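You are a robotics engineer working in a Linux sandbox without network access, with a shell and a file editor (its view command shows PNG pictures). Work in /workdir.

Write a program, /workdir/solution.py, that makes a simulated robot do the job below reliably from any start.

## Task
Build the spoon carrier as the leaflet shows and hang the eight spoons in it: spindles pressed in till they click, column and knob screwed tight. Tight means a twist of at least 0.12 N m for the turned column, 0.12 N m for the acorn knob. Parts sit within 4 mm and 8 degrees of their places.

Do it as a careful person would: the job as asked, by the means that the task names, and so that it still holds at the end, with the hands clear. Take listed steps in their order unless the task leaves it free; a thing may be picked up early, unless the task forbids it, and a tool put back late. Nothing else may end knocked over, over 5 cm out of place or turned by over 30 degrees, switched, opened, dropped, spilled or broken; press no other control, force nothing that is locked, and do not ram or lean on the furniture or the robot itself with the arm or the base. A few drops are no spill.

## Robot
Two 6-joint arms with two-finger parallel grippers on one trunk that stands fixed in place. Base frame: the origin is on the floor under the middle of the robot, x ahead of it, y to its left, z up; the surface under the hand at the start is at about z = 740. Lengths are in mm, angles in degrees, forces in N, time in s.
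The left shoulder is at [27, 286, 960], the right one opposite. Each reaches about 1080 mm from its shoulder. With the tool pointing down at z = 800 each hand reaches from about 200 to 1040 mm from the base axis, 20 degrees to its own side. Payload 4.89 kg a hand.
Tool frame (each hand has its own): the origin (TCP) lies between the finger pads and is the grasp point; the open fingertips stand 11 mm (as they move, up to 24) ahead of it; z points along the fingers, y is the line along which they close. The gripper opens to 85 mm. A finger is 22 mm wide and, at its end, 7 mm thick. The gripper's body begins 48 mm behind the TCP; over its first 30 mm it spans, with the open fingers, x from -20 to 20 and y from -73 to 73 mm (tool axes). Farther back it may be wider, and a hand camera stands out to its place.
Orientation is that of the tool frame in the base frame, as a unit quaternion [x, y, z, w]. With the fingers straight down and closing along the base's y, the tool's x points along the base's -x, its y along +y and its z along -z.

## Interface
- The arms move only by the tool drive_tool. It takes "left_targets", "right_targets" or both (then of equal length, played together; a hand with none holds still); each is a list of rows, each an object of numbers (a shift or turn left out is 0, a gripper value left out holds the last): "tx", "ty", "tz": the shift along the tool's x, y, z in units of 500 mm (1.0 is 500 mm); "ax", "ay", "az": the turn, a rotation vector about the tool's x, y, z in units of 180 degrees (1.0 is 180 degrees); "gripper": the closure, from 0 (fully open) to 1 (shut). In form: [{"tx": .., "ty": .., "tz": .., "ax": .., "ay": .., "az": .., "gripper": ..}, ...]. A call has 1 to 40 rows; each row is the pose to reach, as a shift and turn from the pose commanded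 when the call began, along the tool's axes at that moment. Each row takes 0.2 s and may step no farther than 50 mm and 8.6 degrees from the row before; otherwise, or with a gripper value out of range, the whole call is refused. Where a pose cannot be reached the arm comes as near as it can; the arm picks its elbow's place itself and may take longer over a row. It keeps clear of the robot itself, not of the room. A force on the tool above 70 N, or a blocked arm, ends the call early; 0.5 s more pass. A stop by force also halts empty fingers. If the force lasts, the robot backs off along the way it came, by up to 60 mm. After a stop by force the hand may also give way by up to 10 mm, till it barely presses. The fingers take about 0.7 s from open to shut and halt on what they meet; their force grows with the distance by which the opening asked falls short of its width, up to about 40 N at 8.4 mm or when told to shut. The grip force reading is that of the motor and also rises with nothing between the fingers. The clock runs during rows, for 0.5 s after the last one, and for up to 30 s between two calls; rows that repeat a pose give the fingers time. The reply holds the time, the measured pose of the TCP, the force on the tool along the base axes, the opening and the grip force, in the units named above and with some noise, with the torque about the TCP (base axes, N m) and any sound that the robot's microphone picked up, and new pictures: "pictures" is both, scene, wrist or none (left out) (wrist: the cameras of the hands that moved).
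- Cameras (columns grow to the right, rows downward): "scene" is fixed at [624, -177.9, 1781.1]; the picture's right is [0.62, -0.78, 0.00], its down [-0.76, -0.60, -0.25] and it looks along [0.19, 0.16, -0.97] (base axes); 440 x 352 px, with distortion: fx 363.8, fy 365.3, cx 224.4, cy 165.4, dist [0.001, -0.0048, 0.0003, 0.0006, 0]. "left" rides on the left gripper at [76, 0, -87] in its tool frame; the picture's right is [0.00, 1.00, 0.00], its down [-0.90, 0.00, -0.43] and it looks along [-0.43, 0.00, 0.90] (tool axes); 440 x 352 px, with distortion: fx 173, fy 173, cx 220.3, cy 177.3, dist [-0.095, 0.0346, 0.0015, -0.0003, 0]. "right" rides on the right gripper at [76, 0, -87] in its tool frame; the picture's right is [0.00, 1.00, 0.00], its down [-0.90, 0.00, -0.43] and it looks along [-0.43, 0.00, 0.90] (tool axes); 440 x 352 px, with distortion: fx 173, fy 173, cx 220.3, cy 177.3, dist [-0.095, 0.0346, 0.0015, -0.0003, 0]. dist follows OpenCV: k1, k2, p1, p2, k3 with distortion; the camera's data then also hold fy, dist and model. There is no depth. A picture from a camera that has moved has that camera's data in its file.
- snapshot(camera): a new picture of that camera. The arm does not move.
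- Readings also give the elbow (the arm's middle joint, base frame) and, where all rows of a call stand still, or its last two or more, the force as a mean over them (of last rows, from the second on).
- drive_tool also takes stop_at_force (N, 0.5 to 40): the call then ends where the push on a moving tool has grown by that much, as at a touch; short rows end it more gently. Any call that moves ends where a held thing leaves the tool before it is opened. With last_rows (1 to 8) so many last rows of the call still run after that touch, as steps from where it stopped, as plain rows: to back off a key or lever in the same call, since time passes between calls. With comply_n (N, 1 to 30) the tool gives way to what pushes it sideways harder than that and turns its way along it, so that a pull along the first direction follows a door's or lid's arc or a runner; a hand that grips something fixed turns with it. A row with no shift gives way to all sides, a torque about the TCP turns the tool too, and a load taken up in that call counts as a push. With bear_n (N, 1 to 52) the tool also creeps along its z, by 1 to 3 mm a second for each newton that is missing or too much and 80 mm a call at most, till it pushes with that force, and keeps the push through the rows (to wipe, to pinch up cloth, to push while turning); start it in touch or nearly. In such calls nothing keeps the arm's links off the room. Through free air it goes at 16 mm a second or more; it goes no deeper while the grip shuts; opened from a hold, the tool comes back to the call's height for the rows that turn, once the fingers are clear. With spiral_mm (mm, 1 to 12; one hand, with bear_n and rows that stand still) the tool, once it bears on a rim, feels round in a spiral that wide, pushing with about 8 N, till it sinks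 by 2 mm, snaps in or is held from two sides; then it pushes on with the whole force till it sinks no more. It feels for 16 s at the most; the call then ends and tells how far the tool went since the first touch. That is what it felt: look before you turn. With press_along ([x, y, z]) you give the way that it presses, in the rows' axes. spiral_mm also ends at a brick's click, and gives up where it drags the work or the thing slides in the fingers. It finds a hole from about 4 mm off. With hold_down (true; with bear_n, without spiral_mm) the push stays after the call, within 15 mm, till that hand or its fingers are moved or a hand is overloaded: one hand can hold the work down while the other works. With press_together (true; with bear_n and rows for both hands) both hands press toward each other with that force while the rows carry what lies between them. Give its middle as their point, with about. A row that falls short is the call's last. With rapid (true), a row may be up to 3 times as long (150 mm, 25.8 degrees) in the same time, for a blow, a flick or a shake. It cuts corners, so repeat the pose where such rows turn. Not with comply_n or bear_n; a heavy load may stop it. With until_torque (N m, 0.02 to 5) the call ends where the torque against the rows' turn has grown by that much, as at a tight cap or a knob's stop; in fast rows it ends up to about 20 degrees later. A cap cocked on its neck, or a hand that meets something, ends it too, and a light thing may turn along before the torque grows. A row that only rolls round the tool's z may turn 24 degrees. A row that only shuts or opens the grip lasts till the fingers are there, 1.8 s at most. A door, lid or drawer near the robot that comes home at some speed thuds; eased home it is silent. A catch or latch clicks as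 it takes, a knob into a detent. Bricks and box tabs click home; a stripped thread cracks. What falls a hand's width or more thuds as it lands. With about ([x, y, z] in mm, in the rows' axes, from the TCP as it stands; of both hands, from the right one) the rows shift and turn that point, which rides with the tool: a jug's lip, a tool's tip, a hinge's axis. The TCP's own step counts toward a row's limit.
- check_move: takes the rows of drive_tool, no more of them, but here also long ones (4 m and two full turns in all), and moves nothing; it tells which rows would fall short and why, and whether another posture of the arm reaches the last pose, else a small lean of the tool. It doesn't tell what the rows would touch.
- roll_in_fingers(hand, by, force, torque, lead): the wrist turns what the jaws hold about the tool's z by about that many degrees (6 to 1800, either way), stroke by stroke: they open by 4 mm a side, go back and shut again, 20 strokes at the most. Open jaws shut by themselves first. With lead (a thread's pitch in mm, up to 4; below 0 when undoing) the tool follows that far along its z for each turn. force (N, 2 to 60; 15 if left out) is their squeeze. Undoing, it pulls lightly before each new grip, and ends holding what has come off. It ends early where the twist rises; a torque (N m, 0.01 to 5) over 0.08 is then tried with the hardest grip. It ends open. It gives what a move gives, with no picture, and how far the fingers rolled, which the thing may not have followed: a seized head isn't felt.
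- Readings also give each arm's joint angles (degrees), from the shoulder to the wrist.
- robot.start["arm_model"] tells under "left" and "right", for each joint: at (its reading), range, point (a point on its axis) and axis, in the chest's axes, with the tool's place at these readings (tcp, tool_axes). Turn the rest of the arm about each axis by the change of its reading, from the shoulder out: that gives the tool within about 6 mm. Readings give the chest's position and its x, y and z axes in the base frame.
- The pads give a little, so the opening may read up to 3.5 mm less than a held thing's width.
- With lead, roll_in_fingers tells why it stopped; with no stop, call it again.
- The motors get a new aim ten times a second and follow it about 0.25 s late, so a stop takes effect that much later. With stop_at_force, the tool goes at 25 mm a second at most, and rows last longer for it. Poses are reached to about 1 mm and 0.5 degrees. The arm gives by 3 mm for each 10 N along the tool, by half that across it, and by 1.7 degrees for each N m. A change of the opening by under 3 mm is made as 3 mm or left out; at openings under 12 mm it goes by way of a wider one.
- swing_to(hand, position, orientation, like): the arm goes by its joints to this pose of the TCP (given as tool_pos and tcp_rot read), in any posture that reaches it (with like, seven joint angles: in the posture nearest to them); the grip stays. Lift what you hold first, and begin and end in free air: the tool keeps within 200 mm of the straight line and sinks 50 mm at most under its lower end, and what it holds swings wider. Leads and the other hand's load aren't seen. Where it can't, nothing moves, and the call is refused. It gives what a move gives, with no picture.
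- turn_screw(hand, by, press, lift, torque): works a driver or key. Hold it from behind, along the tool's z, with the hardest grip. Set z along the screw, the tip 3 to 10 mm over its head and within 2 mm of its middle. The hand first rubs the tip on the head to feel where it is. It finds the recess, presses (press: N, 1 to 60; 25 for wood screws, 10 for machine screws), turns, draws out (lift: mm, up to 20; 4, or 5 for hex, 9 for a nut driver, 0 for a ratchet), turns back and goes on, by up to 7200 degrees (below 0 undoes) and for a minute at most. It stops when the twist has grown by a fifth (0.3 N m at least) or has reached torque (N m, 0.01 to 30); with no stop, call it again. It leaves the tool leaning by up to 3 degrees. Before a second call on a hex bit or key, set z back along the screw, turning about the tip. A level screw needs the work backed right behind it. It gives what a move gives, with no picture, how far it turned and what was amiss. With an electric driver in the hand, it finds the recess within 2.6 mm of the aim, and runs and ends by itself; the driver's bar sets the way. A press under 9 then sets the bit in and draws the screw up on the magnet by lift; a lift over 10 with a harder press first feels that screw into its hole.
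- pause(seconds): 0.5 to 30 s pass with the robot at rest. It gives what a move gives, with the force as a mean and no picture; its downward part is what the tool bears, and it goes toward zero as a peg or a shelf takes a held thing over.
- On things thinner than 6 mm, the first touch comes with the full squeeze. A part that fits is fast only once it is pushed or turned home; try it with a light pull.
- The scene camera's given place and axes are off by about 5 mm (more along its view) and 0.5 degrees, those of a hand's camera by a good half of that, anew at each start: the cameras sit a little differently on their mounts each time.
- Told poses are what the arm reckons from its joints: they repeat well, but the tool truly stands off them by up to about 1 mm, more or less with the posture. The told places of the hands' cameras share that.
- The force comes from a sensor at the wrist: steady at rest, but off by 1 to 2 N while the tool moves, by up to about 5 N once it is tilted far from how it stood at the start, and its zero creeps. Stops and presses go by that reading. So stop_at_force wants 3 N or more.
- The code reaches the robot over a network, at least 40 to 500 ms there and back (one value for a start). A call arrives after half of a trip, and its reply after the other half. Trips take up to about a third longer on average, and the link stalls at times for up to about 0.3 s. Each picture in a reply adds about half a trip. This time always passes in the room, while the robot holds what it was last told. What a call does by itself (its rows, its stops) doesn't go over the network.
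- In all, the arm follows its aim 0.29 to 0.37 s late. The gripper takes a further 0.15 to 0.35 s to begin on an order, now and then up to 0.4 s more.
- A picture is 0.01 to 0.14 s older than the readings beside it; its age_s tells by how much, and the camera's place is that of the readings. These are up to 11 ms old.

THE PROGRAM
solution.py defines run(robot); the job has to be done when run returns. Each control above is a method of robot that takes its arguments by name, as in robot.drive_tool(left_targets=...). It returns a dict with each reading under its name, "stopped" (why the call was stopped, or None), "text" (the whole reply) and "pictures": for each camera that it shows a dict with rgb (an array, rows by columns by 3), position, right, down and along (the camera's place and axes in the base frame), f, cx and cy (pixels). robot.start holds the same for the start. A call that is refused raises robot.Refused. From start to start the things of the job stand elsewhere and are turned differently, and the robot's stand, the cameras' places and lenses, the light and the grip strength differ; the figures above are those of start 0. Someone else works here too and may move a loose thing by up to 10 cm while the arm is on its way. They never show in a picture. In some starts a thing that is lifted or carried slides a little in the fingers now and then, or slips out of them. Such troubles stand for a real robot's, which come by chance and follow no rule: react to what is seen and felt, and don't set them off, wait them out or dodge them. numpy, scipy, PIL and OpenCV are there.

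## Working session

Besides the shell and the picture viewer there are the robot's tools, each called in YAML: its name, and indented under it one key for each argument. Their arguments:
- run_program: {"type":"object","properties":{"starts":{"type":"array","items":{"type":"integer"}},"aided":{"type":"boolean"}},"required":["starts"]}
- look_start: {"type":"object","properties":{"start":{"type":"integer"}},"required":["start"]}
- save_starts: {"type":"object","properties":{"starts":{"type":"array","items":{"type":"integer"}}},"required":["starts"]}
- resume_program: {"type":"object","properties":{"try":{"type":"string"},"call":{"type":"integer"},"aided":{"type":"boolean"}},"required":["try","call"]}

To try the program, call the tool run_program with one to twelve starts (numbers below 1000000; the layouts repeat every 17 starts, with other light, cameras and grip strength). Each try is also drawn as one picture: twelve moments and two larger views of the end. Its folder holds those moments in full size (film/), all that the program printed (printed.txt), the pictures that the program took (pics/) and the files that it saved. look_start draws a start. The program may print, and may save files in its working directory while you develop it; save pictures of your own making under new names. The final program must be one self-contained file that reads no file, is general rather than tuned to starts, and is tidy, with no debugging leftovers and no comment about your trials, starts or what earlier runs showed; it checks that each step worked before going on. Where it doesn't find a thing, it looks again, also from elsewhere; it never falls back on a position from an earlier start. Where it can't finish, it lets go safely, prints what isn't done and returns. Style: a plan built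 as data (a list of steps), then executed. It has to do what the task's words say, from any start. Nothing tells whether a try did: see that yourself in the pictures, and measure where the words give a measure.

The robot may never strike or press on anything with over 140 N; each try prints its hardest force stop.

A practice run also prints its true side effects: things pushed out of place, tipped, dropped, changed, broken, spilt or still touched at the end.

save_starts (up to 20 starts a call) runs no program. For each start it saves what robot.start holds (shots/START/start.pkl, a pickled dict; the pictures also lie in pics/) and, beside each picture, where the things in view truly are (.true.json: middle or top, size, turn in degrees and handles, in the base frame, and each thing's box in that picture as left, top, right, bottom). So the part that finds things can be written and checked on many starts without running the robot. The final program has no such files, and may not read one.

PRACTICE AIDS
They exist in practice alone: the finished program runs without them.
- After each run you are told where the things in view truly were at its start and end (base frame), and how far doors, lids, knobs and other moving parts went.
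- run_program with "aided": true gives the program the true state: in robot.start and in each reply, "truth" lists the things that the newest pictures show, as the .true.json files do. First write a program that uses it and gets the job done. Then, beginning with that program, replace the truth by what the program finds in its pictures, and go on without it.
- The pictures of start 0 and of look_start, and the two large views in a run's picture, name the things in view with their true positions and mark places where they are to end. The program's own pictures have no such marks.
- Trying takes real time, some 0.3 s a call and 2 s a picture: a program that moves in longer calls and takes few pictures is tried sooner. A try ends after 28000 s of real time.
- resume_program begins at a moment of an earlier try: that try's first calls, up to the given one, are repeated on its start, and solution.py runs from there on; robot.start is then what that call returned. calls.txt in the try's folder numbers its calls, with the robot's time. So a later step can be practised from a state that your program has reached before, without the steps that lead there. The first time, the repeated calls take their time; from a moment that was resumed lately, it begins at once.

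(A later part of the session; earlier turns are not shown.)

look_start:
  start: 15

```text
clock: 0.0
left_tool_pos: [385.9, 626.7, 1048.9]
left_tcp_rot: [0.0, 1.0, 0.0, 0.0]
left_wrist_force: [0.0, 0.0, 0.0]
left_ft_torque: [0.0, 0.0, 0.0]
left_finger_gap: 85.0
left_finger_force: 0.1
left_joint angles: [-52.7, -16.8, 0.0, 118.0, 101.2, 90.0, -52.7]
left_elbow: [-9.1, 317.9, 1367.0]
right_tool_pos: [573.1, -241.0, 1086.8]
right_tcp_rot: [0.0, 1.0, 0.0, 0.0]
right_wrist_force: [0.0, 0.0, 0.0]
right_ft_torque: [0.0, 0.0, 0.0]
right_finger_gap: 85.0
right_finger_force: 0.1
right_joint angles: [5.0, 5.2, 0.0, 92.8, 98.0, 90.0, 5.0]
right_elbow: [98.1, -409.9, 1383.1]
chest position: [0.0, 0.2, 960.0]
chest axes: [[1.0, 0.0, 0.0], [0.0, 1.0, 0.0], [0.0, 0.0, 1.0]]
pictures: runs/002_start15/pics/000_scene.png, runs/002_start15/pics/000_right.png, runs/002_start15/pics/000_left.png
```

```bash
cd /workdir; ls -R runs; python3 -c "
import pickle,cv2,numpy as np
ims=[]
for i,(x,y) in [(15,(40,120)),(16,(110,170)),(10,(50,40)),(13,(60,130))]:
    s=pickle.load(open(f'shots/{i}/start.pkl','rb'))
    im=s['pictures']['scene']['rgb'][:,:,::-1]
    ims.append(cv2.resize(im[y:y+180,x:x+180],None,fx=4,fy=4,interpolation=cv2.INTER_CUBIC))
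cv2.imwrite('tmp/a.png',np.vstack([np.hstack(ims[:2]),np.hstack(ims[2:])]))
"
python3 -c "import mujoco; print(mujoco.__version__)"; python3 - <<E
import pkgutil
print(sorted(m.name for m in pkgutil.iter_modules() if 'site-packages' in str(m.module_finder)))
E
```

```text
runs:
002_start15

runs/002_start15:
pics

runs/002_start15/pics:
000_left.json
000_left.png
000_right.json
000_right.png
000_scene.json
000_scene.png
3.10.0
['OpenGL', 'PIL', 'absl', 'etils', 'fsspec', 'glfw', 'importlib_resources', 'mujoco', 'numpy', 'scipy', 'typing_extensions', 'zipp']
```

View /workdir/tmp/a.png

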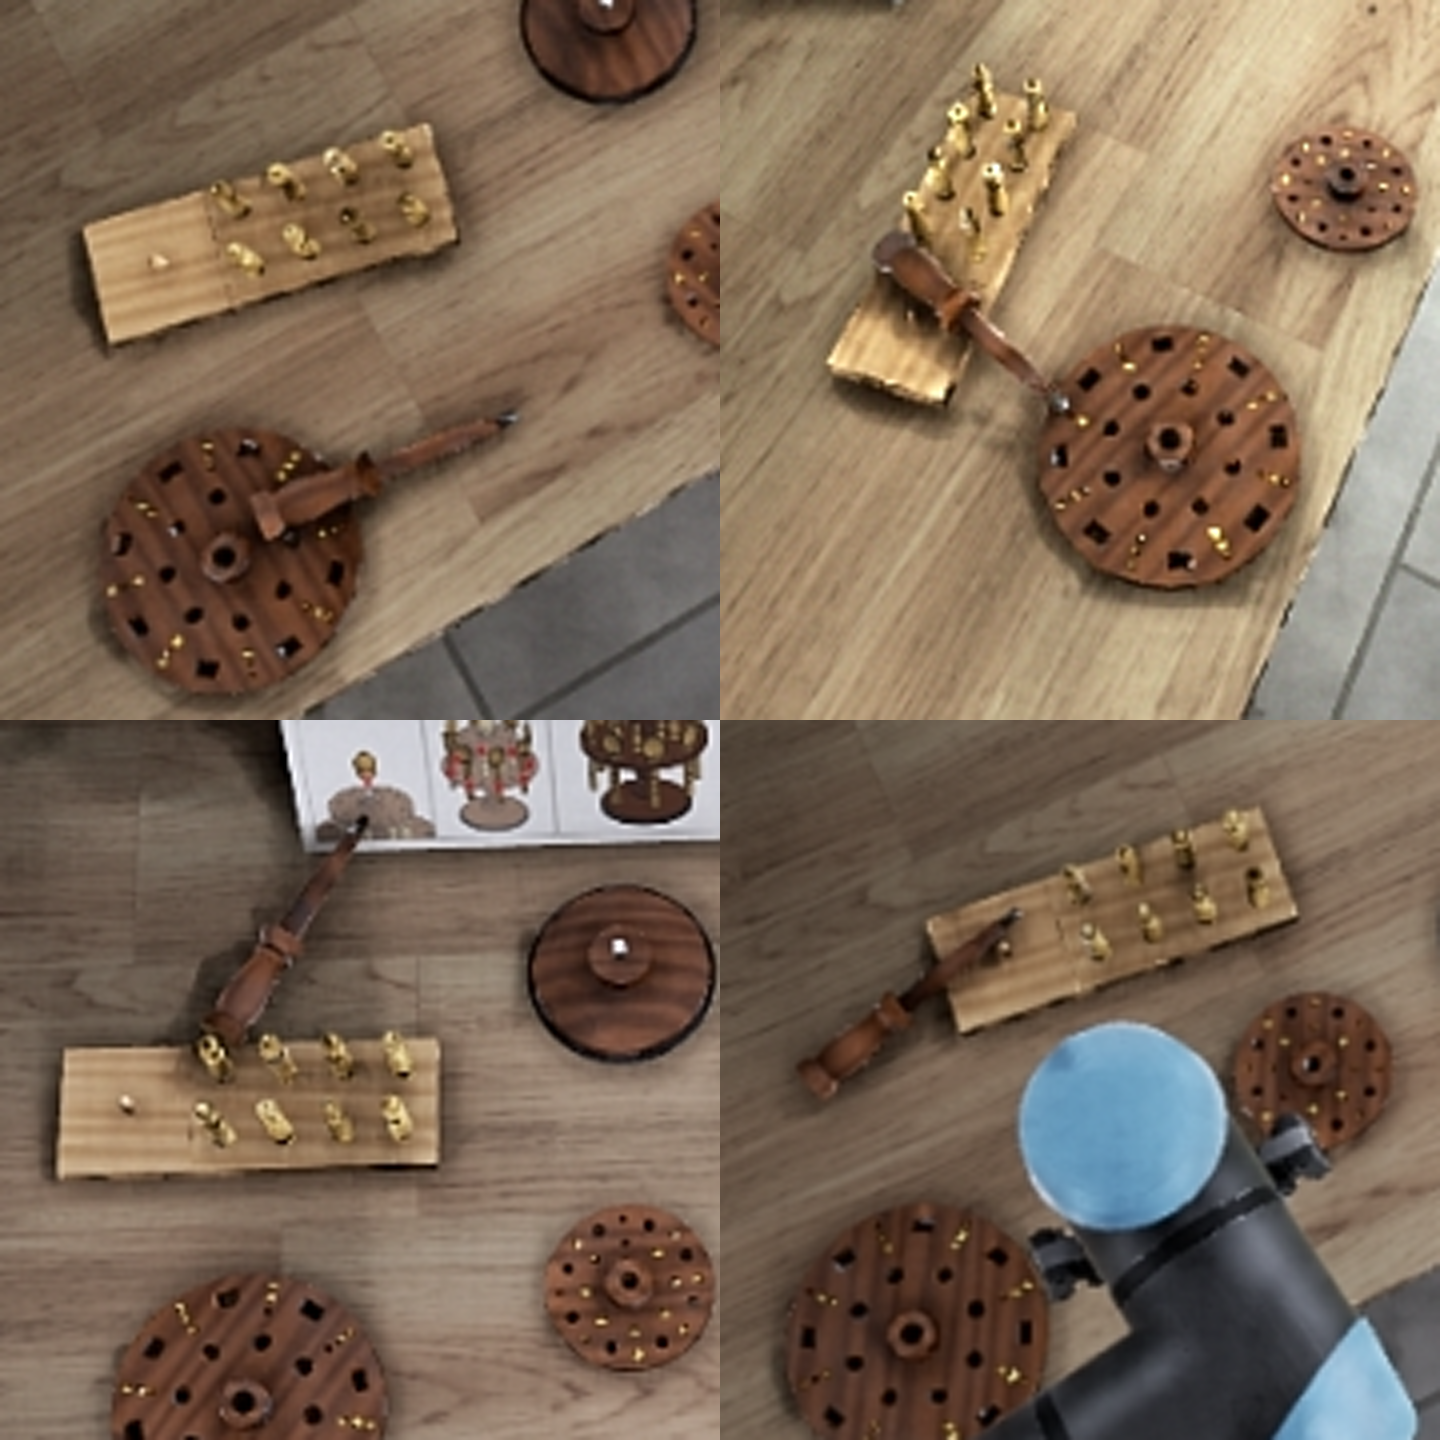

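View /workdir/runs/002_start15/pics/000_scene.png

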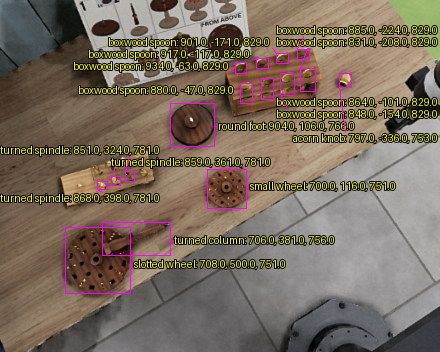

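```bash
cd /workdir; cat > lib0.py <<'E'
import numpy as np, cv2, pickle, os, time
from scipy.spatial.transform import Rotation as Rot, Slerp
DOWN=np.array([[-1.,0,0],[0,1,0],[0,0,-1]])
def Rz(a): return Rot.from_euler('z',a,degrees=True).as_matrix()
def Ry(a): return Rot.from_euler('y',a,degrees=True).as_matrix()
def Rx(a): return Rot.from_euler('x',a,degrees=True).as_matrix()
CAM=np.array([76,0,-87.]); ALONG=np.array([-0.43,0,0.903])
class Bot:
    def __init__(s,robot):
        s.r=robot; s.last=robot.start; s.n=0
    def pose(s,h):
        return np.array(s.last[h+'_tool_pos']),Rot.from_quat(s.last[h+'_tcp_rot']).as_matrix()
    def rows(s,h,p,R,step=45,turn=8,grip=None):
        p0,R0=s.pose(h)
        d=R0.T@(np.array(p)-p0); rv=Rot.from_matrix(R0.T@R).as_rotvec(degrees=True)
        n=int(max(1,np.ceil(np.linalg.norm(d)/step),np.ceil(np.linalg.norm(rv)/turn)))
        out=[]
        for i in range(1,n+1):
            t=d*i/n/500;a=rv*i/n/180
            r=dict(tx=t[0],ty=t[1],tz=t[2],ax=a[0],ay=a[1],az=a[2])
            if grip is not None: r['gripper']=grip
            out.append({k:float(v) for k,v in r.items()})
        return out
    def move(s,h,p,R,step=45,turn=8,grip=None,hold=1,**kw):
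        rows=s.rows(h,p,R,step,turn,grip); rows+= [rows[-1]]*hold
        s.last=s.r.drive_tool(**{h+'_targets':rows[:40]},**kw)
        q,Q=s.pose(h)
        print(h,'move',np.round(p,1),'err',np.round(q-p,1),np.round(Rot.from_matrix(Q@R.T).as_rotvec(degrees=True),2),'stopped',s.last['stopped'],s.last[h+'_joint angles'],s.last[h+'_wrist_force'],'t',s.last['clock'])
        return s.last
    def snap(s,c,name):
        r=s.r.snapshot(camera=c)
        pic=r['pictures'][c]
        pickle.dump(dict(pic=pic,state={k:v for k,v in s.last.items() if k!='pictures'},truth=r.get('truth')),open(f'{name}.pkl','wb'))
        return pic
    def look(s,h,target,dist,R,name,**kw):
        p=np.array(target)-dist*(R@ALONG)-R@CAM
        s.move(h,p,R,**kw)
        return s.snap(h,name)
E
cat > solution.py <<'E'
import sys,os
sys.path.insert(0,'/workdir')
print(os.getcwd(),os.listdir('.'))
from lib0 import *
def run(robot):
    b=Bot(robot)
    print([m for m in dir(robot) if not m.startswith('_')])
    print(robot.start.get('truth'))
    b.move('left',[700,400,1100],DOWN)
    b.move('right',[800,-100,1100],Ry(-25)@DOWN)
    print(b.last['text'])
    b.snap('right','a')
    b.move('right',[950,-100,1030],Ry(-25)@DOWN)
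    b.snap('right','b')
    b.move('right',[700,-400,1100],DOWN)
    b.move('left',[950,100,1030],Ry(-25)@DOWN)
    b.snap('left','c')
    b.move('left',[700,400,1100],DOWN)
E
python3 - <<'E'
import pickle,numpy as np
s=pickle.load(open('/workdir/shots/0/start.pkl','rb'));p=s['pictures']['scene']
for u,v in [(204,55),(317,124),(374,38),(138,67),(158,51),(208,107),(188,119),(6,85),(170,210)]:
    d=p['along']+p['right']*(u-p['cx'])/p['f']+p['down']*(v-p['cy'])/p['fy']
    print(u,v,p['position']+d*(745-p['position'][2])/d[2])
E
```

```text
204 55 [1073.69126703  265.02221462  745.        ]
317 124 [1107.56480939 -150.27545898  745.        ]
374 38 [1463.8663528  -124.86802678  745.        ]
138 67 [910.84569689 400.99322346 745.        ]
158 51 [992.83346293 388.95299038 745.        ]
208 107 [944.10587557 142.49583251 745.        ]
188 119 [875.87095729 165.20271098 745.        ]
6 85 [607.80128138 680.71128342 745.        ]
170 210 [632.76610465  27.68842384 745.        ]
```

run_program:
  starts: [0]
  aided: true

```text
start 0: the program ran to its end; ended at 16 s after 9 calls; force stops 0; side effects: none; picture: runs/003_start0/film.png
truly, at the start (base frame, mm): round foot middle [889.0, -42.0, 766.0], turned -79.0 degrees; slotted wheel middle [749.0, 339.0, 751.0], turned -71.0 degrees; small wheel middle [715.0, 21.0, 751.0], turned -55.0 degrees; boxwood spoon middle [831.0, -181.0, 829.0], turned -101.0 degrees; boxwood spoon middle [820.0, -236.0, 829.0], turned -101.0 degrees; boxwood spoon middle [809.0, -291.0, 829.0], turned -101.0 degrees; boxwood spoon middle [798.0, -346.0, 829.0], turned -101.0 degrees; boxwood spoon middle [885.0, -192.0, 829.0], turned -101.0 degrees; boxwood spoon middle [875.0, -247.0, 829.0], turned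 -101.0 degrees; boxwood spoon middle [864.0, -302.0, 829.0], turned -101.0 degrees; boxwood spoon middle [853.0, -357.0, 829.0], turned -101.0 degrees; turned column middle [987.0, 207.0, 755.0], turned 155.0 degrees; acorn knob middle [976.0, -257.0, 753.0], turned -86.0 degrees; turned spindle middle [913.0, 300.0, 781.0], turned -98.0 degrees; turned spindle middle [907.0, 262.0, 781.0], turned -98.0 degrees; turned spindle middle [902.0, 224.0, 781.0], turned -98.0 degrees
truly, at the end (base frame, mm): round foot middle [889.0, -42.0, 766.0], turned -79.0 degrees; slotted wheel middle [749.0, 339.0, 751.0], turned -71.0 degrees; small wheel middle [715.0, 21.0, 751.0], turned -55.0 degrees; boxwood spoon middle [831.0, -181.0, 829.0], turned -101.0 degrees; boxwood spoon middle [820.0, -236.0, 829.0], turned -101.0 degrees; boxwood spoon middle [809.0, -291.0, 829.0], turned -101.0 degrees; boxwood spoon middle [798.0, -346.0, 829.0], turned -101.0 degrees; boxwood spoon middle [885.0, -192.0, 829.0], turned -101.0 degrees; boxwood spoon middle [875.0, -247.0, 829.0], turned -101.0 degrees; boxwood spoon middle [864.0, -302.0, 829.0], turned -101.0 degrees; boxwood spoon middle [853.0, -357.0, 829.0], turned -101.0 degrees; turned column middle [987.0, 207.0, 755.0], turned 155.0 degrees; acorn knob middle [976.0, -257.0, 753.0], turned -86.0 degrees; turned spindle middle [913.0, 300.0, 781.0], turned -98.0 degrees; turned spindle middle [907.0, 262.0, 781.0], turned -98.0 degrees; turned spindle middle [902.0, 224.0, 781.0], turned -98.0 degrees
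0, -357.0, 829.0], 'size': [31.0, 8.0, 130.0], 'yaw': -101.0, 'tilt': 0, 'foot_top_z': [764.0, 894.0]}, {'name': 'turned column', 'centre': [987.0, 207.0, 755.0], 'size': [30.0, 30.0, 177.0], 'yaw': 155.0, 'tilt': 90, 'foot_top_z': [737.0, 772.0]}, {'name': 'acorn knob', 'centre': [976.0, -257.0, 753.0], 'size': [27.0, 27.0, 38.0], 'yaw': -86.0, 'tilt': 90, 'foot_top_z': [740.0, 767.0]}, {'name': 'turned spindle', 'centre': [913.0, 300.0, 781.0], 'size': [14.0, 14.0, 69.0], 'yaw': -98.0, 'tilt': 0, 'foot_top_z': [747.0, 816.0]}, {'name': 'turned spindle', 'centre': [907.0, 262.0, 781.0], 'size': [14.0, 14.0, 69.0], 'yaw': -98.0, 'tilt': 0, 'foot_top_z': [747.0, 816.0]}, {'name': 'turned spindle', 'centre': [902.0, 224.0, 781.0], 'size': [14.0, 14.0, 69.0], 'yaw': -98.0, 'tilt': 0, 'foot_top_z': [747.0, 816.0]}]
left move [ 700  400 1100] err [ 0.4  0.  -0.3] [-0.11 -0.11 -0.11] stopped None [-10.3, 18.4, 0.0, 74.8, 93.3, 89.9, -10.4] [-0.3, -0.3, -0.5] t 2.4
right move [ 800 -100 1100] err [-0.7  0.1  0. ] [-0.2   0.18 -0.16] stopped None [15.9, 31.3, 0.0, 65.2, 120.3, 96.9, 14.6] [-0.5, 1.2, 1.2] t 4.7
clock: 4.7
left_tool_pos: [700.2, 399.8, 1099.9]
left_tcp_rot: [0.001, 1.0, 0.0, 0.002]
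left_wrist_force: [-0.2, -0.1, -0.4]
left_ft_torque: [0.0, -0.03, -0.01]
left_finger_gap: 85.1
left_finger_force: 0.1
left_joint angles: [-10.3, 18.4, 0.0, 74.8, 93.4, 89.9, -10.4]
left_elbow: [193.0, 437.0, 1363.0]
right_tool_pos: [799.3, -99.9, 1100.0]
right_tcp_rot: [0.001, 0.977, -0.002, 0.215]
right_wrist_force: [-0.5, 1.2, 1.2]
right_ft_torque: [-0.08, 0.02, -0.07]
right_finger_gap: 85.1
right_finger_force: 0.0
right_joint angles: [15.9, 31.3, 0.0, 65.2, 120.3, 96.9, 14.6]
right_elbow: [270.0, -353.2, 1323.1]
right joints allow a turn about the tool's z of: [160.0, -190.0]
chest position: [-0.0, -0.0, 960.1]
chest axes: [[1.0, 0.0001, 0.0], [-0.0001, 1.0, 0.0001], [0.0, -0.0001, 1.0]]
right move [ 950 -100 1030] err [0.8 0.4 0.5] [ 0.29 -0.18  0.3 ] stopped None [13.0, 57.0, 0.0, 30.6, 112.3, 95.1, 11.6] [-0.6, 1.0, 1.9] t 6.9
right move [ 700 -400 1100] err [-1.   0.8  0.5] [-0.11  0.11  0.11] stopped None [-10.2, 18.4, 0.0, 74.6, 92.9, 90.1, -10.3] [0.2, 0.4, -0.1] t 10.1
left move [ 950  100 1030] err [-0.3  0.4 -1.4] [0.09 0.4  0.14] stopped None [13.0, 57.3, 0.0, 29.9, 111.3, 95.5, 12.0] [-1.0, 1.0, -0.5] t 13.0
left move [ 700  400 1100] err [ 0.2  0.2 -0.3] [-0.11 -0.11  0.11] stopped None [-10.3, 18.5, 0.0, 74.7, 93.2, 89.9, -10.3] [0.2, -0.6, -0.6] t 16.2
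```

```bash
cd /workdir; ls -R runs/003_start0; head -c 1500 runs/003_start0/printed.txt; cat runs/003_start0/calls.txt; ls
```

```text
runs/003_start0:
a.pkl
b.pkl
c.pkl
calls.txt
film
film.png
pics
printed.txt
solution.py

runs/003_start0/film:
00_0s.png
01_0s.png
02_7s.png
03_7s.png
04_7s.png
05_7s.png
06_13s.png
07_13s.png
08_13s.png
09_13s.png
10_16s.png
11_16s.png

runs/003_start0/pics:
000_left.json
000_left.png
000_right.json
000_right.png
000_scene.json
000_scene.png
003_right.json
003_right.png
006_right.json
006_right.png
010_left.json
010_left.png
/workdir/runs/003_start0 ['.link', 'solution.py', 'printed.txt', 'pics']
['Refused', 'start']
[{'name': 'round foot', 'centre': [889.0, -42.0, 766.0], 'size': [124.0, 124.0, 52.0], 'yaw': -79.0, 'tilt': 0, 'foot_top_z': [740.0, 792.0]}, {'name': 'slotted wheel', 'centre': [749.0, 339.0, 751.0], 'size': [165.0, 165.0, 22.0], 'yaw': -71.0, 'tilt': 0, 'foot_top_z': [740.0, 762.0]}, {'name': 'small wheel', 'centre': [715.0, 21.0, 751.0], 'size': [104.0, 104.0, 22.0], 'yaw': -55.0, 'tilt': 0, 'foot_top_z': [740.0, 762.0]}, {'name': 'boxwood spoon', 'centre': [831.0, -181.0, 829.0], 'size': [31.0, 8.0, 130.0], 'yaw': -101.0, 'tilt': 0, 'foot_top_z': [764.0, 894.0]}, {'name': 'boxwood spoon', 'centre': [820.0, -236.0, 829.0], 'size': [31.0, 8.0, 130.0], 'yaw': -101.0, 'tilt': 0, 'foot_top_z': [764.0, 894.0]}, {'name': 'boxwood spoon', 'centre': [809.0, -291.0, 829.0], 'size': [31.0, 8.0, 130.0], 'yaw': -101.0, 'tilt': 0, 'foot_top_z': [764.0, 894.0]}, {'name': 'boxwood spoon', 'centre': [798.0, -346.0, 829.0], 'size': [31.0, 8.0, 130.0], 'yaw': -101.0, 'tilt': 0, 'foot_top_z': [764.0, 894.0]}, {'name': 'boxwood spoon', 'centre': [885.0, -192.0, 829.0], 'size': [31.0, 8.0, 130.0], 'yaw': -101.0, 'tilt': 0, 'foot_top_z': [764.0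, 894.0]}, {'name': 'boxwood spoon', 'centre': [875.0, -247.0, 829.0], 'size': [31.0, 8.0, 130.0], 'yaw': -101.0, 'tilt': 0, 'foot_top_z': [764.0, 894.0]}, {'name': 'boxwood spoon', 'centre': [864.0, -302.0, 829.0], 'size': [31.0, 8.0, 130.0], 'yaw': -101.0, 'ti1 2.4 s drive_tool
2 4.7 s drive_tool
3 4.9 s snapshot
4 6.9 s drive_tool
5 7.1 s snapshot
6 10.1 s drive_tool
7 13.0 s drive_tool
8 13.2 s snapshot
9 16.2 s drive_tool
__pycache__
lib0.py
pics
runs
shots
solution.py
start0
tmp
```

View /workdir/runs/003_start0/film.png

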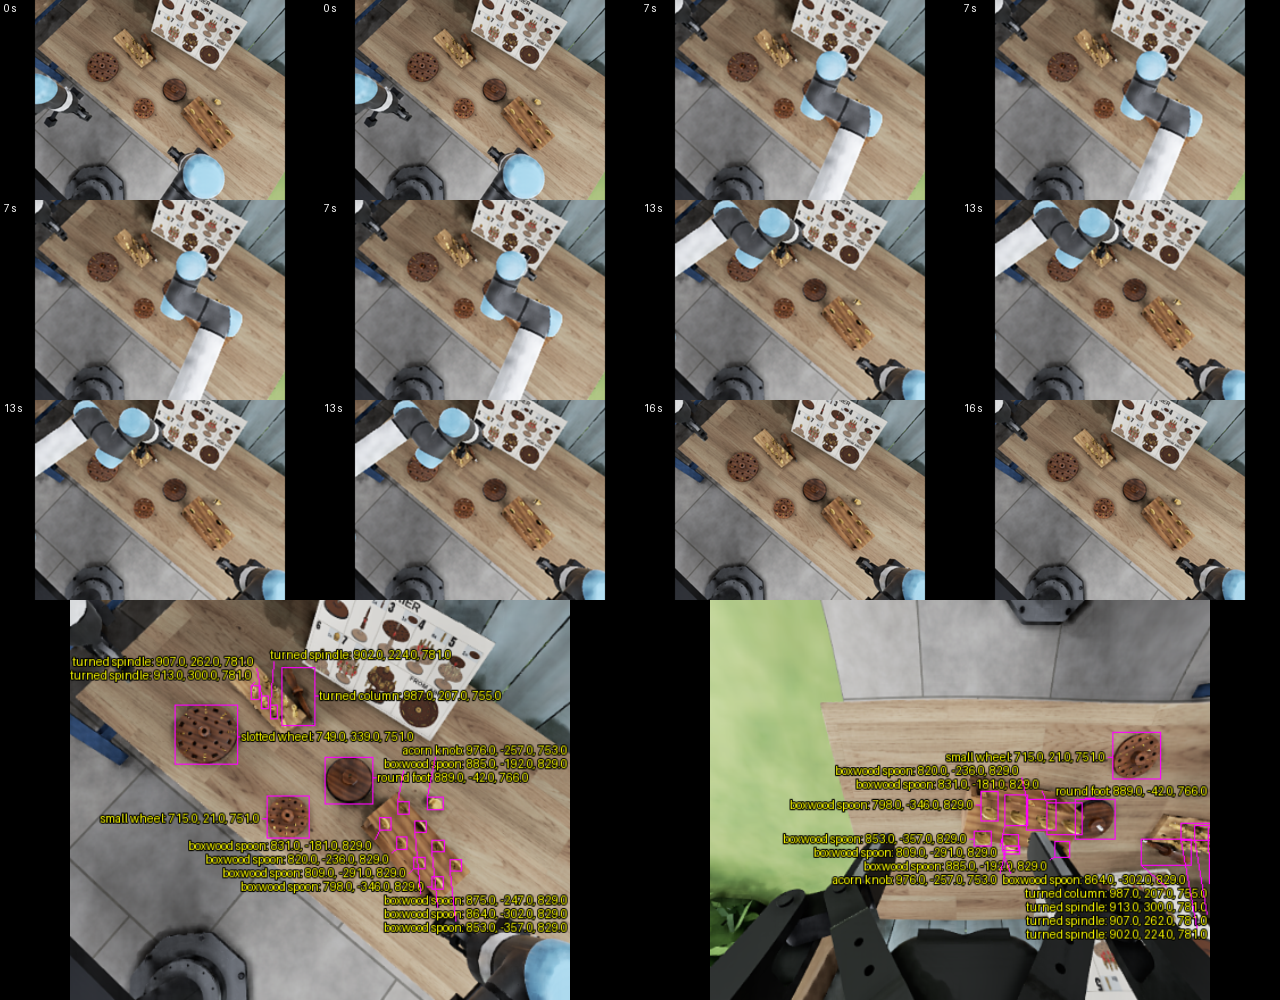

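```bash
cd /workdir; cat > mont.py <<'E'
import sys,cv2,numpy as np,pickle
def load(f):
    if f.endswith('.pkl'): return pickle.load(open(f,'rb'))['pic']['rgb'][:,:,::-1]
    return cv2.imread(f)
def mont(files,out,cols=2,k=1.7,rot=False):
    ims=[]
    for f in files:
        im=load(f)
        if rot: im=im[::-1,::-1]
        im=cv2.resize(np.ascontiguousarray(im),None,fx=k,fy=k,interpolation=cv2.INTER_CUBIC)
        cv2.putText(im,f.split('/')[-1],(4,14),0,0.5,(0,255,255),1)
        ims.append(im)
    while len(ims)%cols: ims.append(ims[0]*0)
    cv2.imwrite(out,np.vstack([np.hstack(ims[i:i+cols]) for i in range(0,len(ims),cols)]))
if __name__=='__main__':
    mont(sys.argv[4:],'/workdir/tmp/m.png',int(sys.argv[1]),float(sys.argv[2]),sys.argv[3]=='r')
E
python3 mont.py 2 2 r runs/003_start0/{a,b,c}.pkl
```

```text
(no output)
```

View /workdir/tmp/m.png

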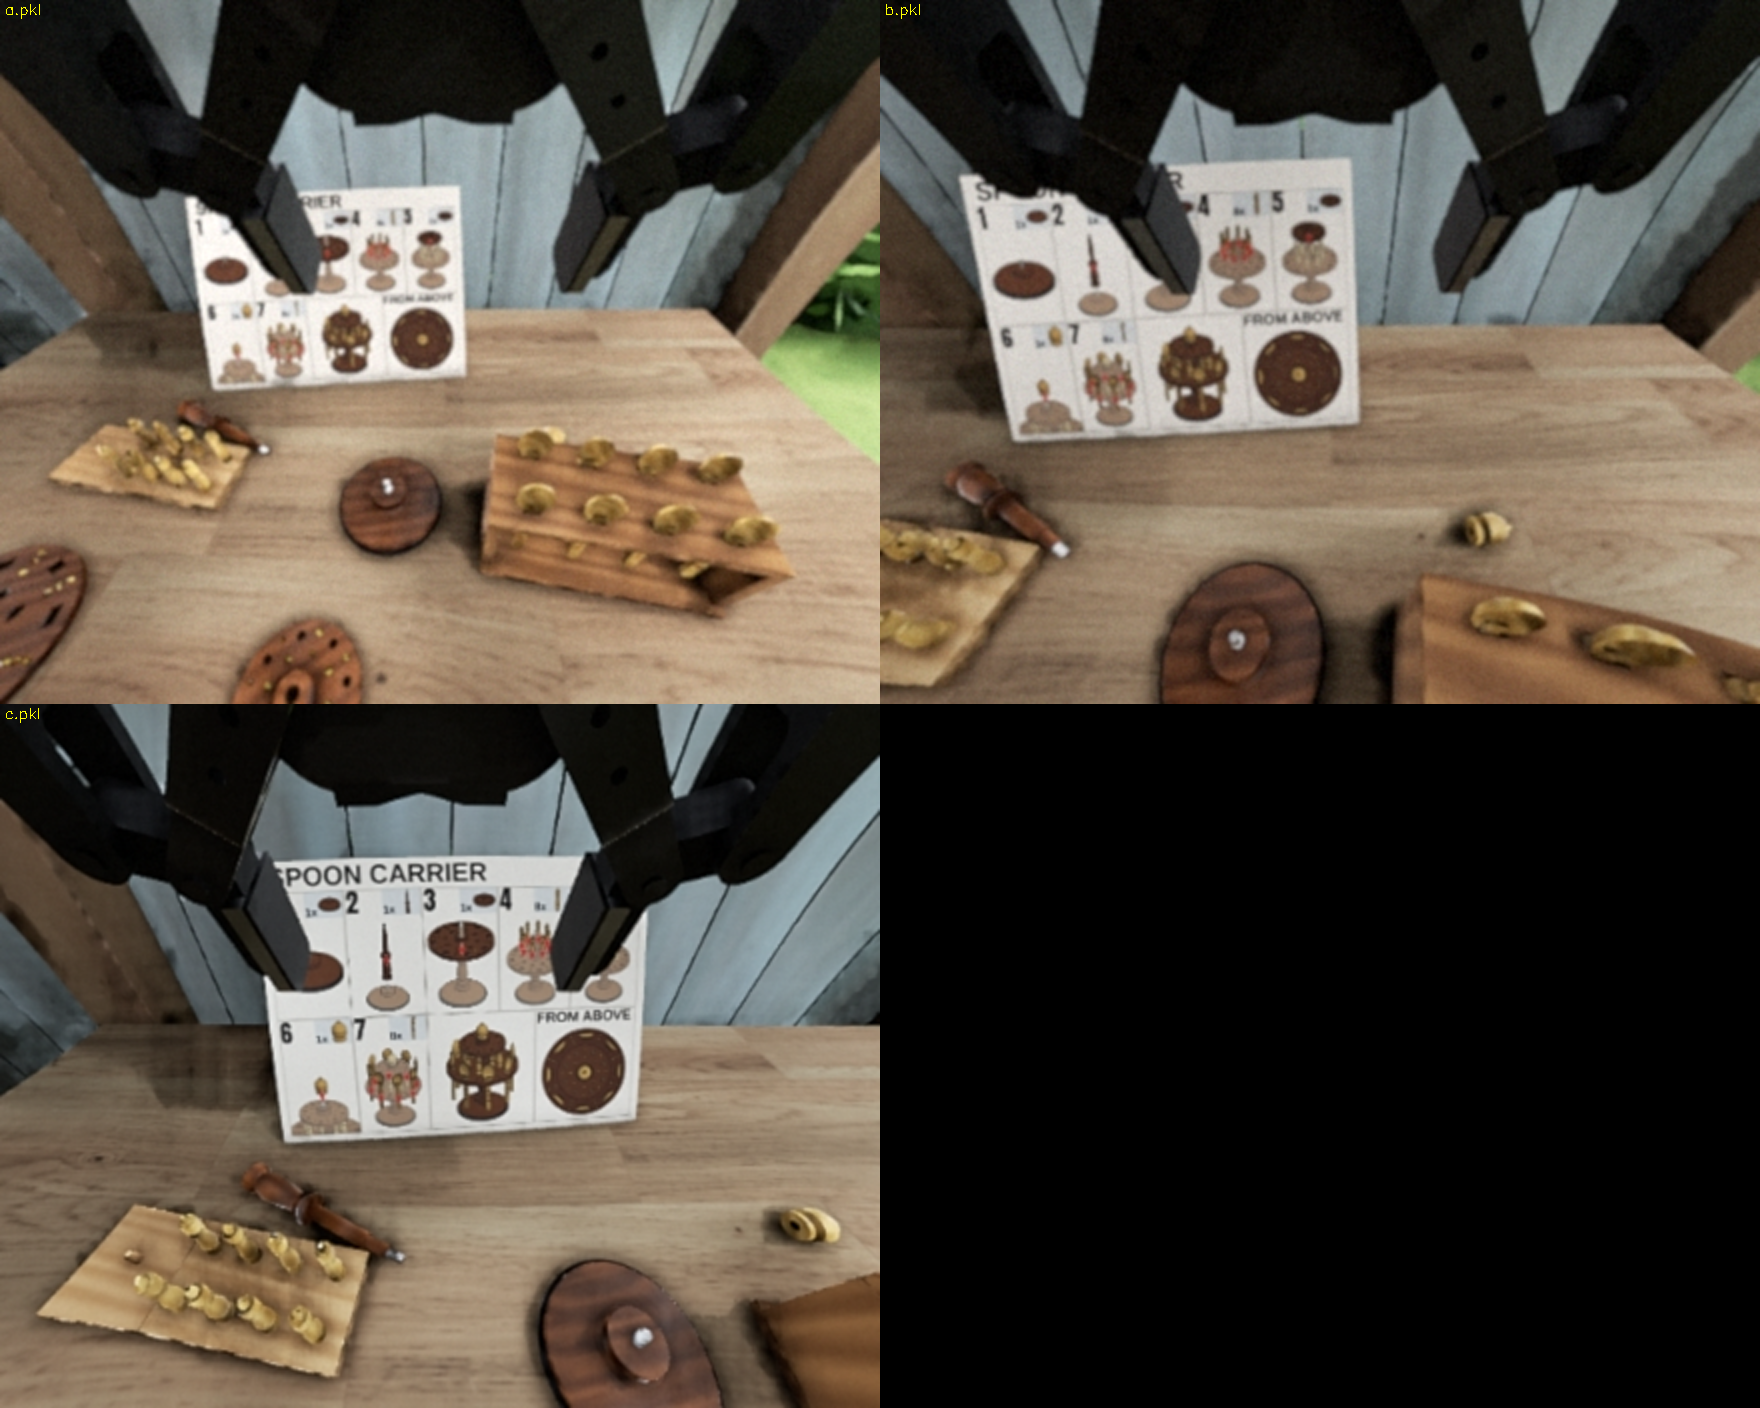

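```bash
cd /workdir; cat >> lib0.py <<'E'
def KD(pic):
    return np.array([[pic['f'],0,pic['cx']],[0,pic.get('fy',pic['f']),pic['cy']],[0,0,1.]]),np.array(pic.get('dist',np.zeros(5)),float)
def RC(pic): return np.array([pic['right'],pic['down'],pic['along']],float).T
def rays(pic,uv):
    K,D=KD(pic)
    n=cv2.undistortPointsIter(np.array(uv,float).reshape(-1,1,2),K,D,None,None,(3,50,1e-9)).reshape(-1,2)
    d=np.c_[n,np.ones(len(n))]@RC(pic).T
    return d/np.linalg.norm(d,axis=1)[:,None]
def proj(pic,P):
    K,D=KD(pic)
    q=(np.array(P,float).reshape(-1,3)-pic['position'])@RC(pic)
    return cv2.projectPoints(q,np.zeros(3),np.zeros(3),K,D)[0].reshape(-1,2)
def onz(pic,uv,z):
    d=rays(pic,uv); c=np.array(pic['position']); return c+d*((z-c[2])/d[:,2])[:,None]
def tri(pics,uvs):
    A=np.zeros((3,3));b=np.zeros(3)
    for p,uv in zip(pics,uvs):
        d=rays(p,uv)[0];M=np.eye(3)-np.outer(d,d);A+=M;b+=M@p['position']
    return np.linalg.solve(A,b)
def lp(f): return pickle.load(open(f,'rb'))['pic']
E
python3 - <<'E'
from lib0 import *
a,b,c=[lp(f'runs/003_start0/{n}.pkl') for n in 'abc']
f=lambda x,y:(439-(x%880)/2,351-(y%704)/2)
print(tri([a,b,c],[f(213,389),f(1013,441),f(285,1142)]))
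print(tri([a,b,c],[f(466,375),f(1360,422),f(636,1120)]))
print(tri([a,b],[f(459,186),f(1350,159)]))
E
```

```text
[1086.89046858  283.69463718  727.30532834]
[1112.43094174 -150.26342703  738.96203221]
[1265.92026523 -135.08073956 1000.42376568]
```

```bash
cd /workdir; cat > solution.py <<'E'
import sys,os
sys.path.insert(0,'/workdir')
from lib0 import *
def run(robot):
    b=Bot(robot)
    b.move('right',[500,-500,1100],DOWN)
    T=Ry(-35)@DOWN
    b.move('left',[950,180,1030],T)
    b.look('left',[1133,170,815],170,T,'l1')
    b.look('left',[1143,0,815],170,T,'l2')
    b.look('left',[1190,0,900],190,T,'l3')
    b.look('left',[1183,160,900],190,T,'l4')
    b.move('left',[950,180,1030],DOWN)
    V=Ry(25.5)@DOWN
    b.look('left',[987,207,755],190,DOWN,'col1')
    b.look('left',[920,270,790],170,DOWN,'sp1')
    b.look('left',[920,270,790],180,Ry(-30)@DOWN,'sp2')
    b.look('left',[749,339,750],150,V,'w1')
    b.look('left',[749,339,750],170,Ry(-30)@DOWN,'w2')
    b.move('left',[750,200,950],DOWN)
    b.look('left',[715,21,750],130,V,'s1')
    b.look('left',[715,21,750],160,Ry(-30)@DOWN,'s2')
    b.move('left',[750,0,950],DOWN)
    b.look('left',[889,-42,770],170,Ry(-30)@DOWN,'f1')
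    b.move('left',[850,-42,1000],DOWN)
    b.look('left',[840,-220,880],160,Ry(-25)@DOWN,'sn1')
    b.move('left',[850,-42,1000],DOWN)
    b.move('left',[700,400,1100],DOWN)
    b.move('right',[850,-270,1050],DOWN)
    b.look('right',[840,-270,880],160,V,'sn2')
    b.move('right',[1000,-270,1000],DOWN)
    b.move('right',[990,-257,850],DOWN)
    b.snap('right','k1')
    b.move('right',[1000,-270,1000],DOWN)
E
```

```text
(no output)
```

run_program:
  starts: [0]

```text
start 0: the program ran to its end; ended at 54 s after 41 calls; force stops 0; side effects: none; picture: runs/004_start0/film.png
truly, at the start (base frame, mm): round foot middle [889.0, -42.0, 766.0], turned -79.0 degrees; slotted wheel middle [749.0, 339.0, 751.0], turned -71.0 degrees; small wheel middle [715.0, 21.0, 751.0], turned -55.0 degrees; boxwood spoon middle [831.0, -181.0, 829.0], turned -101.0 degrees; boxwood spoon middle [820.0, -236.0, 829.0], turned -101.0 degrees; boxwood spoon middle [809.0, -291.0, 829.0], turned -101.0 degrees; boxwood spoon middle [798.0, -346.0, 829.0], turned -101.0 degrees; boxwood spoon middle [885.0, -192.0, 829.0], turned -101.0 degrees; boxwood spoon middle [875.0, -247.0, 829.0], turned -101.0 degrees; boxwood spoon middle [864.0, -302.0, 829.0], turned -101.0 degrees; boxwood spoon middle [853.0, -357.0, 829.0], turned -101.0 degrees; turned column middle [987.0, 207.0, 755.0], turned 155.0 degrees; acorn knob middle [976.0, -257.0, 753.0], turned -86.0 degrees; turned spindle middle [913.0, 300.0, 781.0], turned -98.0 degrees; turned spindle middle [907.0, 262.0, 781.0], turned -98.0 degrees; turned spindle middle [902.0, 224.0, 781.0], turned -98.0 degrees
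truly, at the end (base frame, mm): round foot middle [889.0, -42.0, 766.0], turned -79.0 degrees; slotted wheel middle [749.0, 339.0, 751.0], turned -71.0 degrees; small wheel middle [715.0, 21.0, 751.0], turned -55.0 degrees; boxwood spoon middle [831.0, -181.0, 829.0], turned -101.0 degrees; boxwood spoon middle [820.0, -236.0, 829.0], turned -101.0 degrees; boxwood spoon middle [809.0, -291.0, 829.0], turned -101.0 degrees; boxwood spoon middle [798.0, -346.0, 829.0], turned -101.0 degrees; boxwood spoon middle [885.0, -192.0, 829.0], turned -101.0 degrees; boxwood spoon middle [875.0, -247.0, 829.0], turned -101.0 degrees; boxwood spoon middle [864.0, -302.0, 829.0], turned -101.0 degrees; boxwood spoon middle [853.0, -357.0, 829.0], turned -101.0 degrees; turned column middle [987.0, 207.0, 755.0], turned 155.0 degrees; acorn knob middle [976.0, -257.0, 753.0], turned -86.0 degrees; turned spindle middle [913.0, 300.0, 781.0], turned -98.0 degrees; turned spindle middle [907.0, 262.0, 781.0], turned -98.0 degrees; turned spindle middle [902.0, 224.0, 781.0], turned -98.0 degrees
0.1] [ 0.03  0.2  -0.11] stopped None [1.3, 46.2, 0.0, 81.4, 157.3, 90.5, 1.0] [-1.1, 0.6, -0.4] t 18.6
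left move [780.2 339.  788.8] err [ 0.3  0.2 -0.8] [ 0.09 -0.21 -0.14] stopped None [-3.7, 57.7, 0.0, 52.8, 85.3, 91.7, -3.4] [1.1, -1.0, 0.7] t 21.4
left move [718.3 339.  809. ] err [ 0.1 -0.1  0.6] [-0.14  0.34  0.08] stopped None [-5.7, 34.8, 0.0, 114.8, 179.2, 87.1, -4.8] [-1.1, 1.1, -0.9] t 24.2
left move [750 200 950] err [-1.  -0.6 -0.3] [ 0.11 -0.23  0.23] stopped None [7.1, 33.9, 0.0, 74.0, 108.2, 90.1, 7.3] [0.3, 0.2, -0.5] t 26.7
left move [746.2  21.  768.8] err [-0.1  0.4  0. ] [-0.05 -0.09 -0.22] stopped None [18.1, 69.9, 0.0, 31.4, 77.1, 82.5, 16.3] [0.9, -1.0, 0.0] t 29.1
left move [692.5  21.  803.4] err [ 0.  -0.2  0.8] [0.02 0.09 0.36] stopped None [26.1, 43.7, 0.0, 96.1, 167.0, 102.8, 23.3] [-0.8, 1.0, -0.9] t 31.9
left move [750   0 950] err [ 0.  -0.1 -0.3] [ 0.   -0.23 -0.11] stopped None [21.8, 46.6, 0.0, 52.4, 99.1, 90.1, 21.8] [0.3, 0.0, -0.2] t 34.1
left move [858.3 -42.  829. ] err [-0.9  0.1 -0.4] [-0.11  0.2  -0.03] stopped None [24.9, 60.5, 0.0, 56.3, 144.3, 102.0, 21.9] [-1.5, 0.8, -0.6] t 36.0
left move [ 850  -42 1000] err [  1.1  -0.3 -36.7] [ 0.   -6.54 -0.23] stopped None [22.6, 71.9, 0.0, 3.2, 81.2, 92.5, 22.3] [0.0, 0.0, -0.7] t 38.3
left move [ 822.2 -220.   935.1] err [ 8.1 60.8  8.8] [-0.31  6.11 -0.19] stopped None [31.3, 75.4, 0.0, 3.3, 95.1, 99.5, 29.9] [-0.4, 0.7, -0.6] t 40.0
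left move [ 850  -42 1000] err [-17.9 -96.  -46.8] [ -0.46 -16.1   -0.11] stopped None [29.7, 73.9, 0.0, 3.8, 92.0, 97.6, 28.6] [-0.5, 0.2, -0.5] t 41.4
left move [ 700  400 1100] err [-1.3 -1.   1.2] [-0.11 -0.11 -0.11] stopped None [-10.3, 18.2, 0.0, 74.8, 93.1, 89.9, -10.3] [0.1, -0.8, -0.1] t 45.2
right move [ 850 -270 1050] err [-0.1 -0.4 -0.1] [0. 0. 0.] stopped None [1.1, 45.3, 0.0, 39.9, 85.1, 90.0, 1.1] [0.0, 0.1, -0.4] t 48.3
right move [ 871.2 -270.   928.8] err [-9.7 -0.3 49.3] [  0.22 -11.02  -0.05] stopped None [1.0, 67.6, 0.0, 5.3, 58.4, 89.5, 0.9] [0.7, -0.8, -0.6] t 49.8
right move [1000 -270 1000] err [-136.1   -0.6  -21.3] [ 0.23 13.78  0.  ] stopped None [1.0, 67.2, 0.0, 6.1, 59.4, 89.6, 1.0] [-0.6, -0.3, -1.2] t 51.2
right move [ 990 -257  850] err [-102.4  -11.1  102. ] [ 0.23 10.91  0.  ] stopped None [1.1, 70.7, 0.0, 3.2, 63.0, 89.6, 1.1] [0.2, 0.3, -0.6] t 52.7
right move [1000 -270 1000] err [-110.2    2.1  -46.3] [ 0.11 10.21  0.  ] stopped None [1.2, 69.9, 0.0, 4.9, 64.5, 89.7, 1.1] [0.1, -0.3, -0.9] t 54.1
```

```bash
cd /workdir; head -8 runs/004_start0/printed.txt; python3 mont.py 2 2 r runs/004_start0/{l4,l3,l1,l2}.pkl; cp tmp/m.png tmp/m1.png;  python3 mont.py 2 2 r runs/004_start0/{col1,sp1,sp2,f1}.pkl; cp tmp/m.png tmp/m2.png; python3 mont.py 2 2 r runs/004_start0/{w1,w2,s1,s2}.pkl; cp tmp/m.png tmp/m3.png
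```

```text
right move [ 500 -500 1100] err [-0.2 -0.1 -0.1] [0.11 0.   0.  ] stopped None [-27.8, -8.6, 0.0, 104.2, 95.6, 89.9, -27.8] [0.5, 0.5, -0.2] t 2.2
left move [ 950  180 1030] err [ 0.2  0.2 -0.9] [ 0.14  0.31 -0.07] stopped None [7.9, 47.1, 0.0, 54.2, 135.8, 94.6, 6.5] [-1.3, 0.5, -0.9] t 5.3
left move [1097.2  170.   871.1] err [-27.7   2.1  29.8] [ 0.11 -0.17  0.03] stopped None [7.4, 83.6, 0.0, 1.3, 119.9, 94.3, 6.1] [-1.8, 0.9, -0.4] t 7.2
left move [1107.2    0.   871.1] err [-37.4 168.2  29. ] [-0.36 -0.53  0.01] stopped None [7.6, 83.8, 0.0, 1.3, 120.4, 94.1, 6.4] [-1.4, 1.3, -0.8] t 8.6
left move [1136.8    0.   966. ] err [-67.5 166.6 -65. ] [-0.36 -0.53  0.01] stopped None [7.7, 83.2, 0.0, 2.4, 120.9, 94.2, 6.5] [-1.4, 1.2, -0.5] t 10.0
left move [1129.8  160.   966. ] err [-60.4   6.5 -64.1] [-0.36 -0.53  0.01] stopped None [7.7, 83.3, 0.0, 2.0, 120.7, 94.2, 6.5] [-1.4, 0.9, -0.9] t 11.5
left move [ 950  180 1030] err [ 86.   -9.1 -94.4] [ -0.23 -26.49   0.12] stopped None [7.4, 78.1, 0.0, 3.1, 107.5, 93.1, 6.9] [-0.8, 0.7, -1.0] t 13.1
left move [981.3 207.  839.6] err [ 43.8 -29.7  79.5] [ -0.12 -22.15   0.12] stopped None [7.0, 78.9, 0.0, 1.7, 102.7, 92.5, 6.6] [-0.8, 0.8, -0.3] t 14.2
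```

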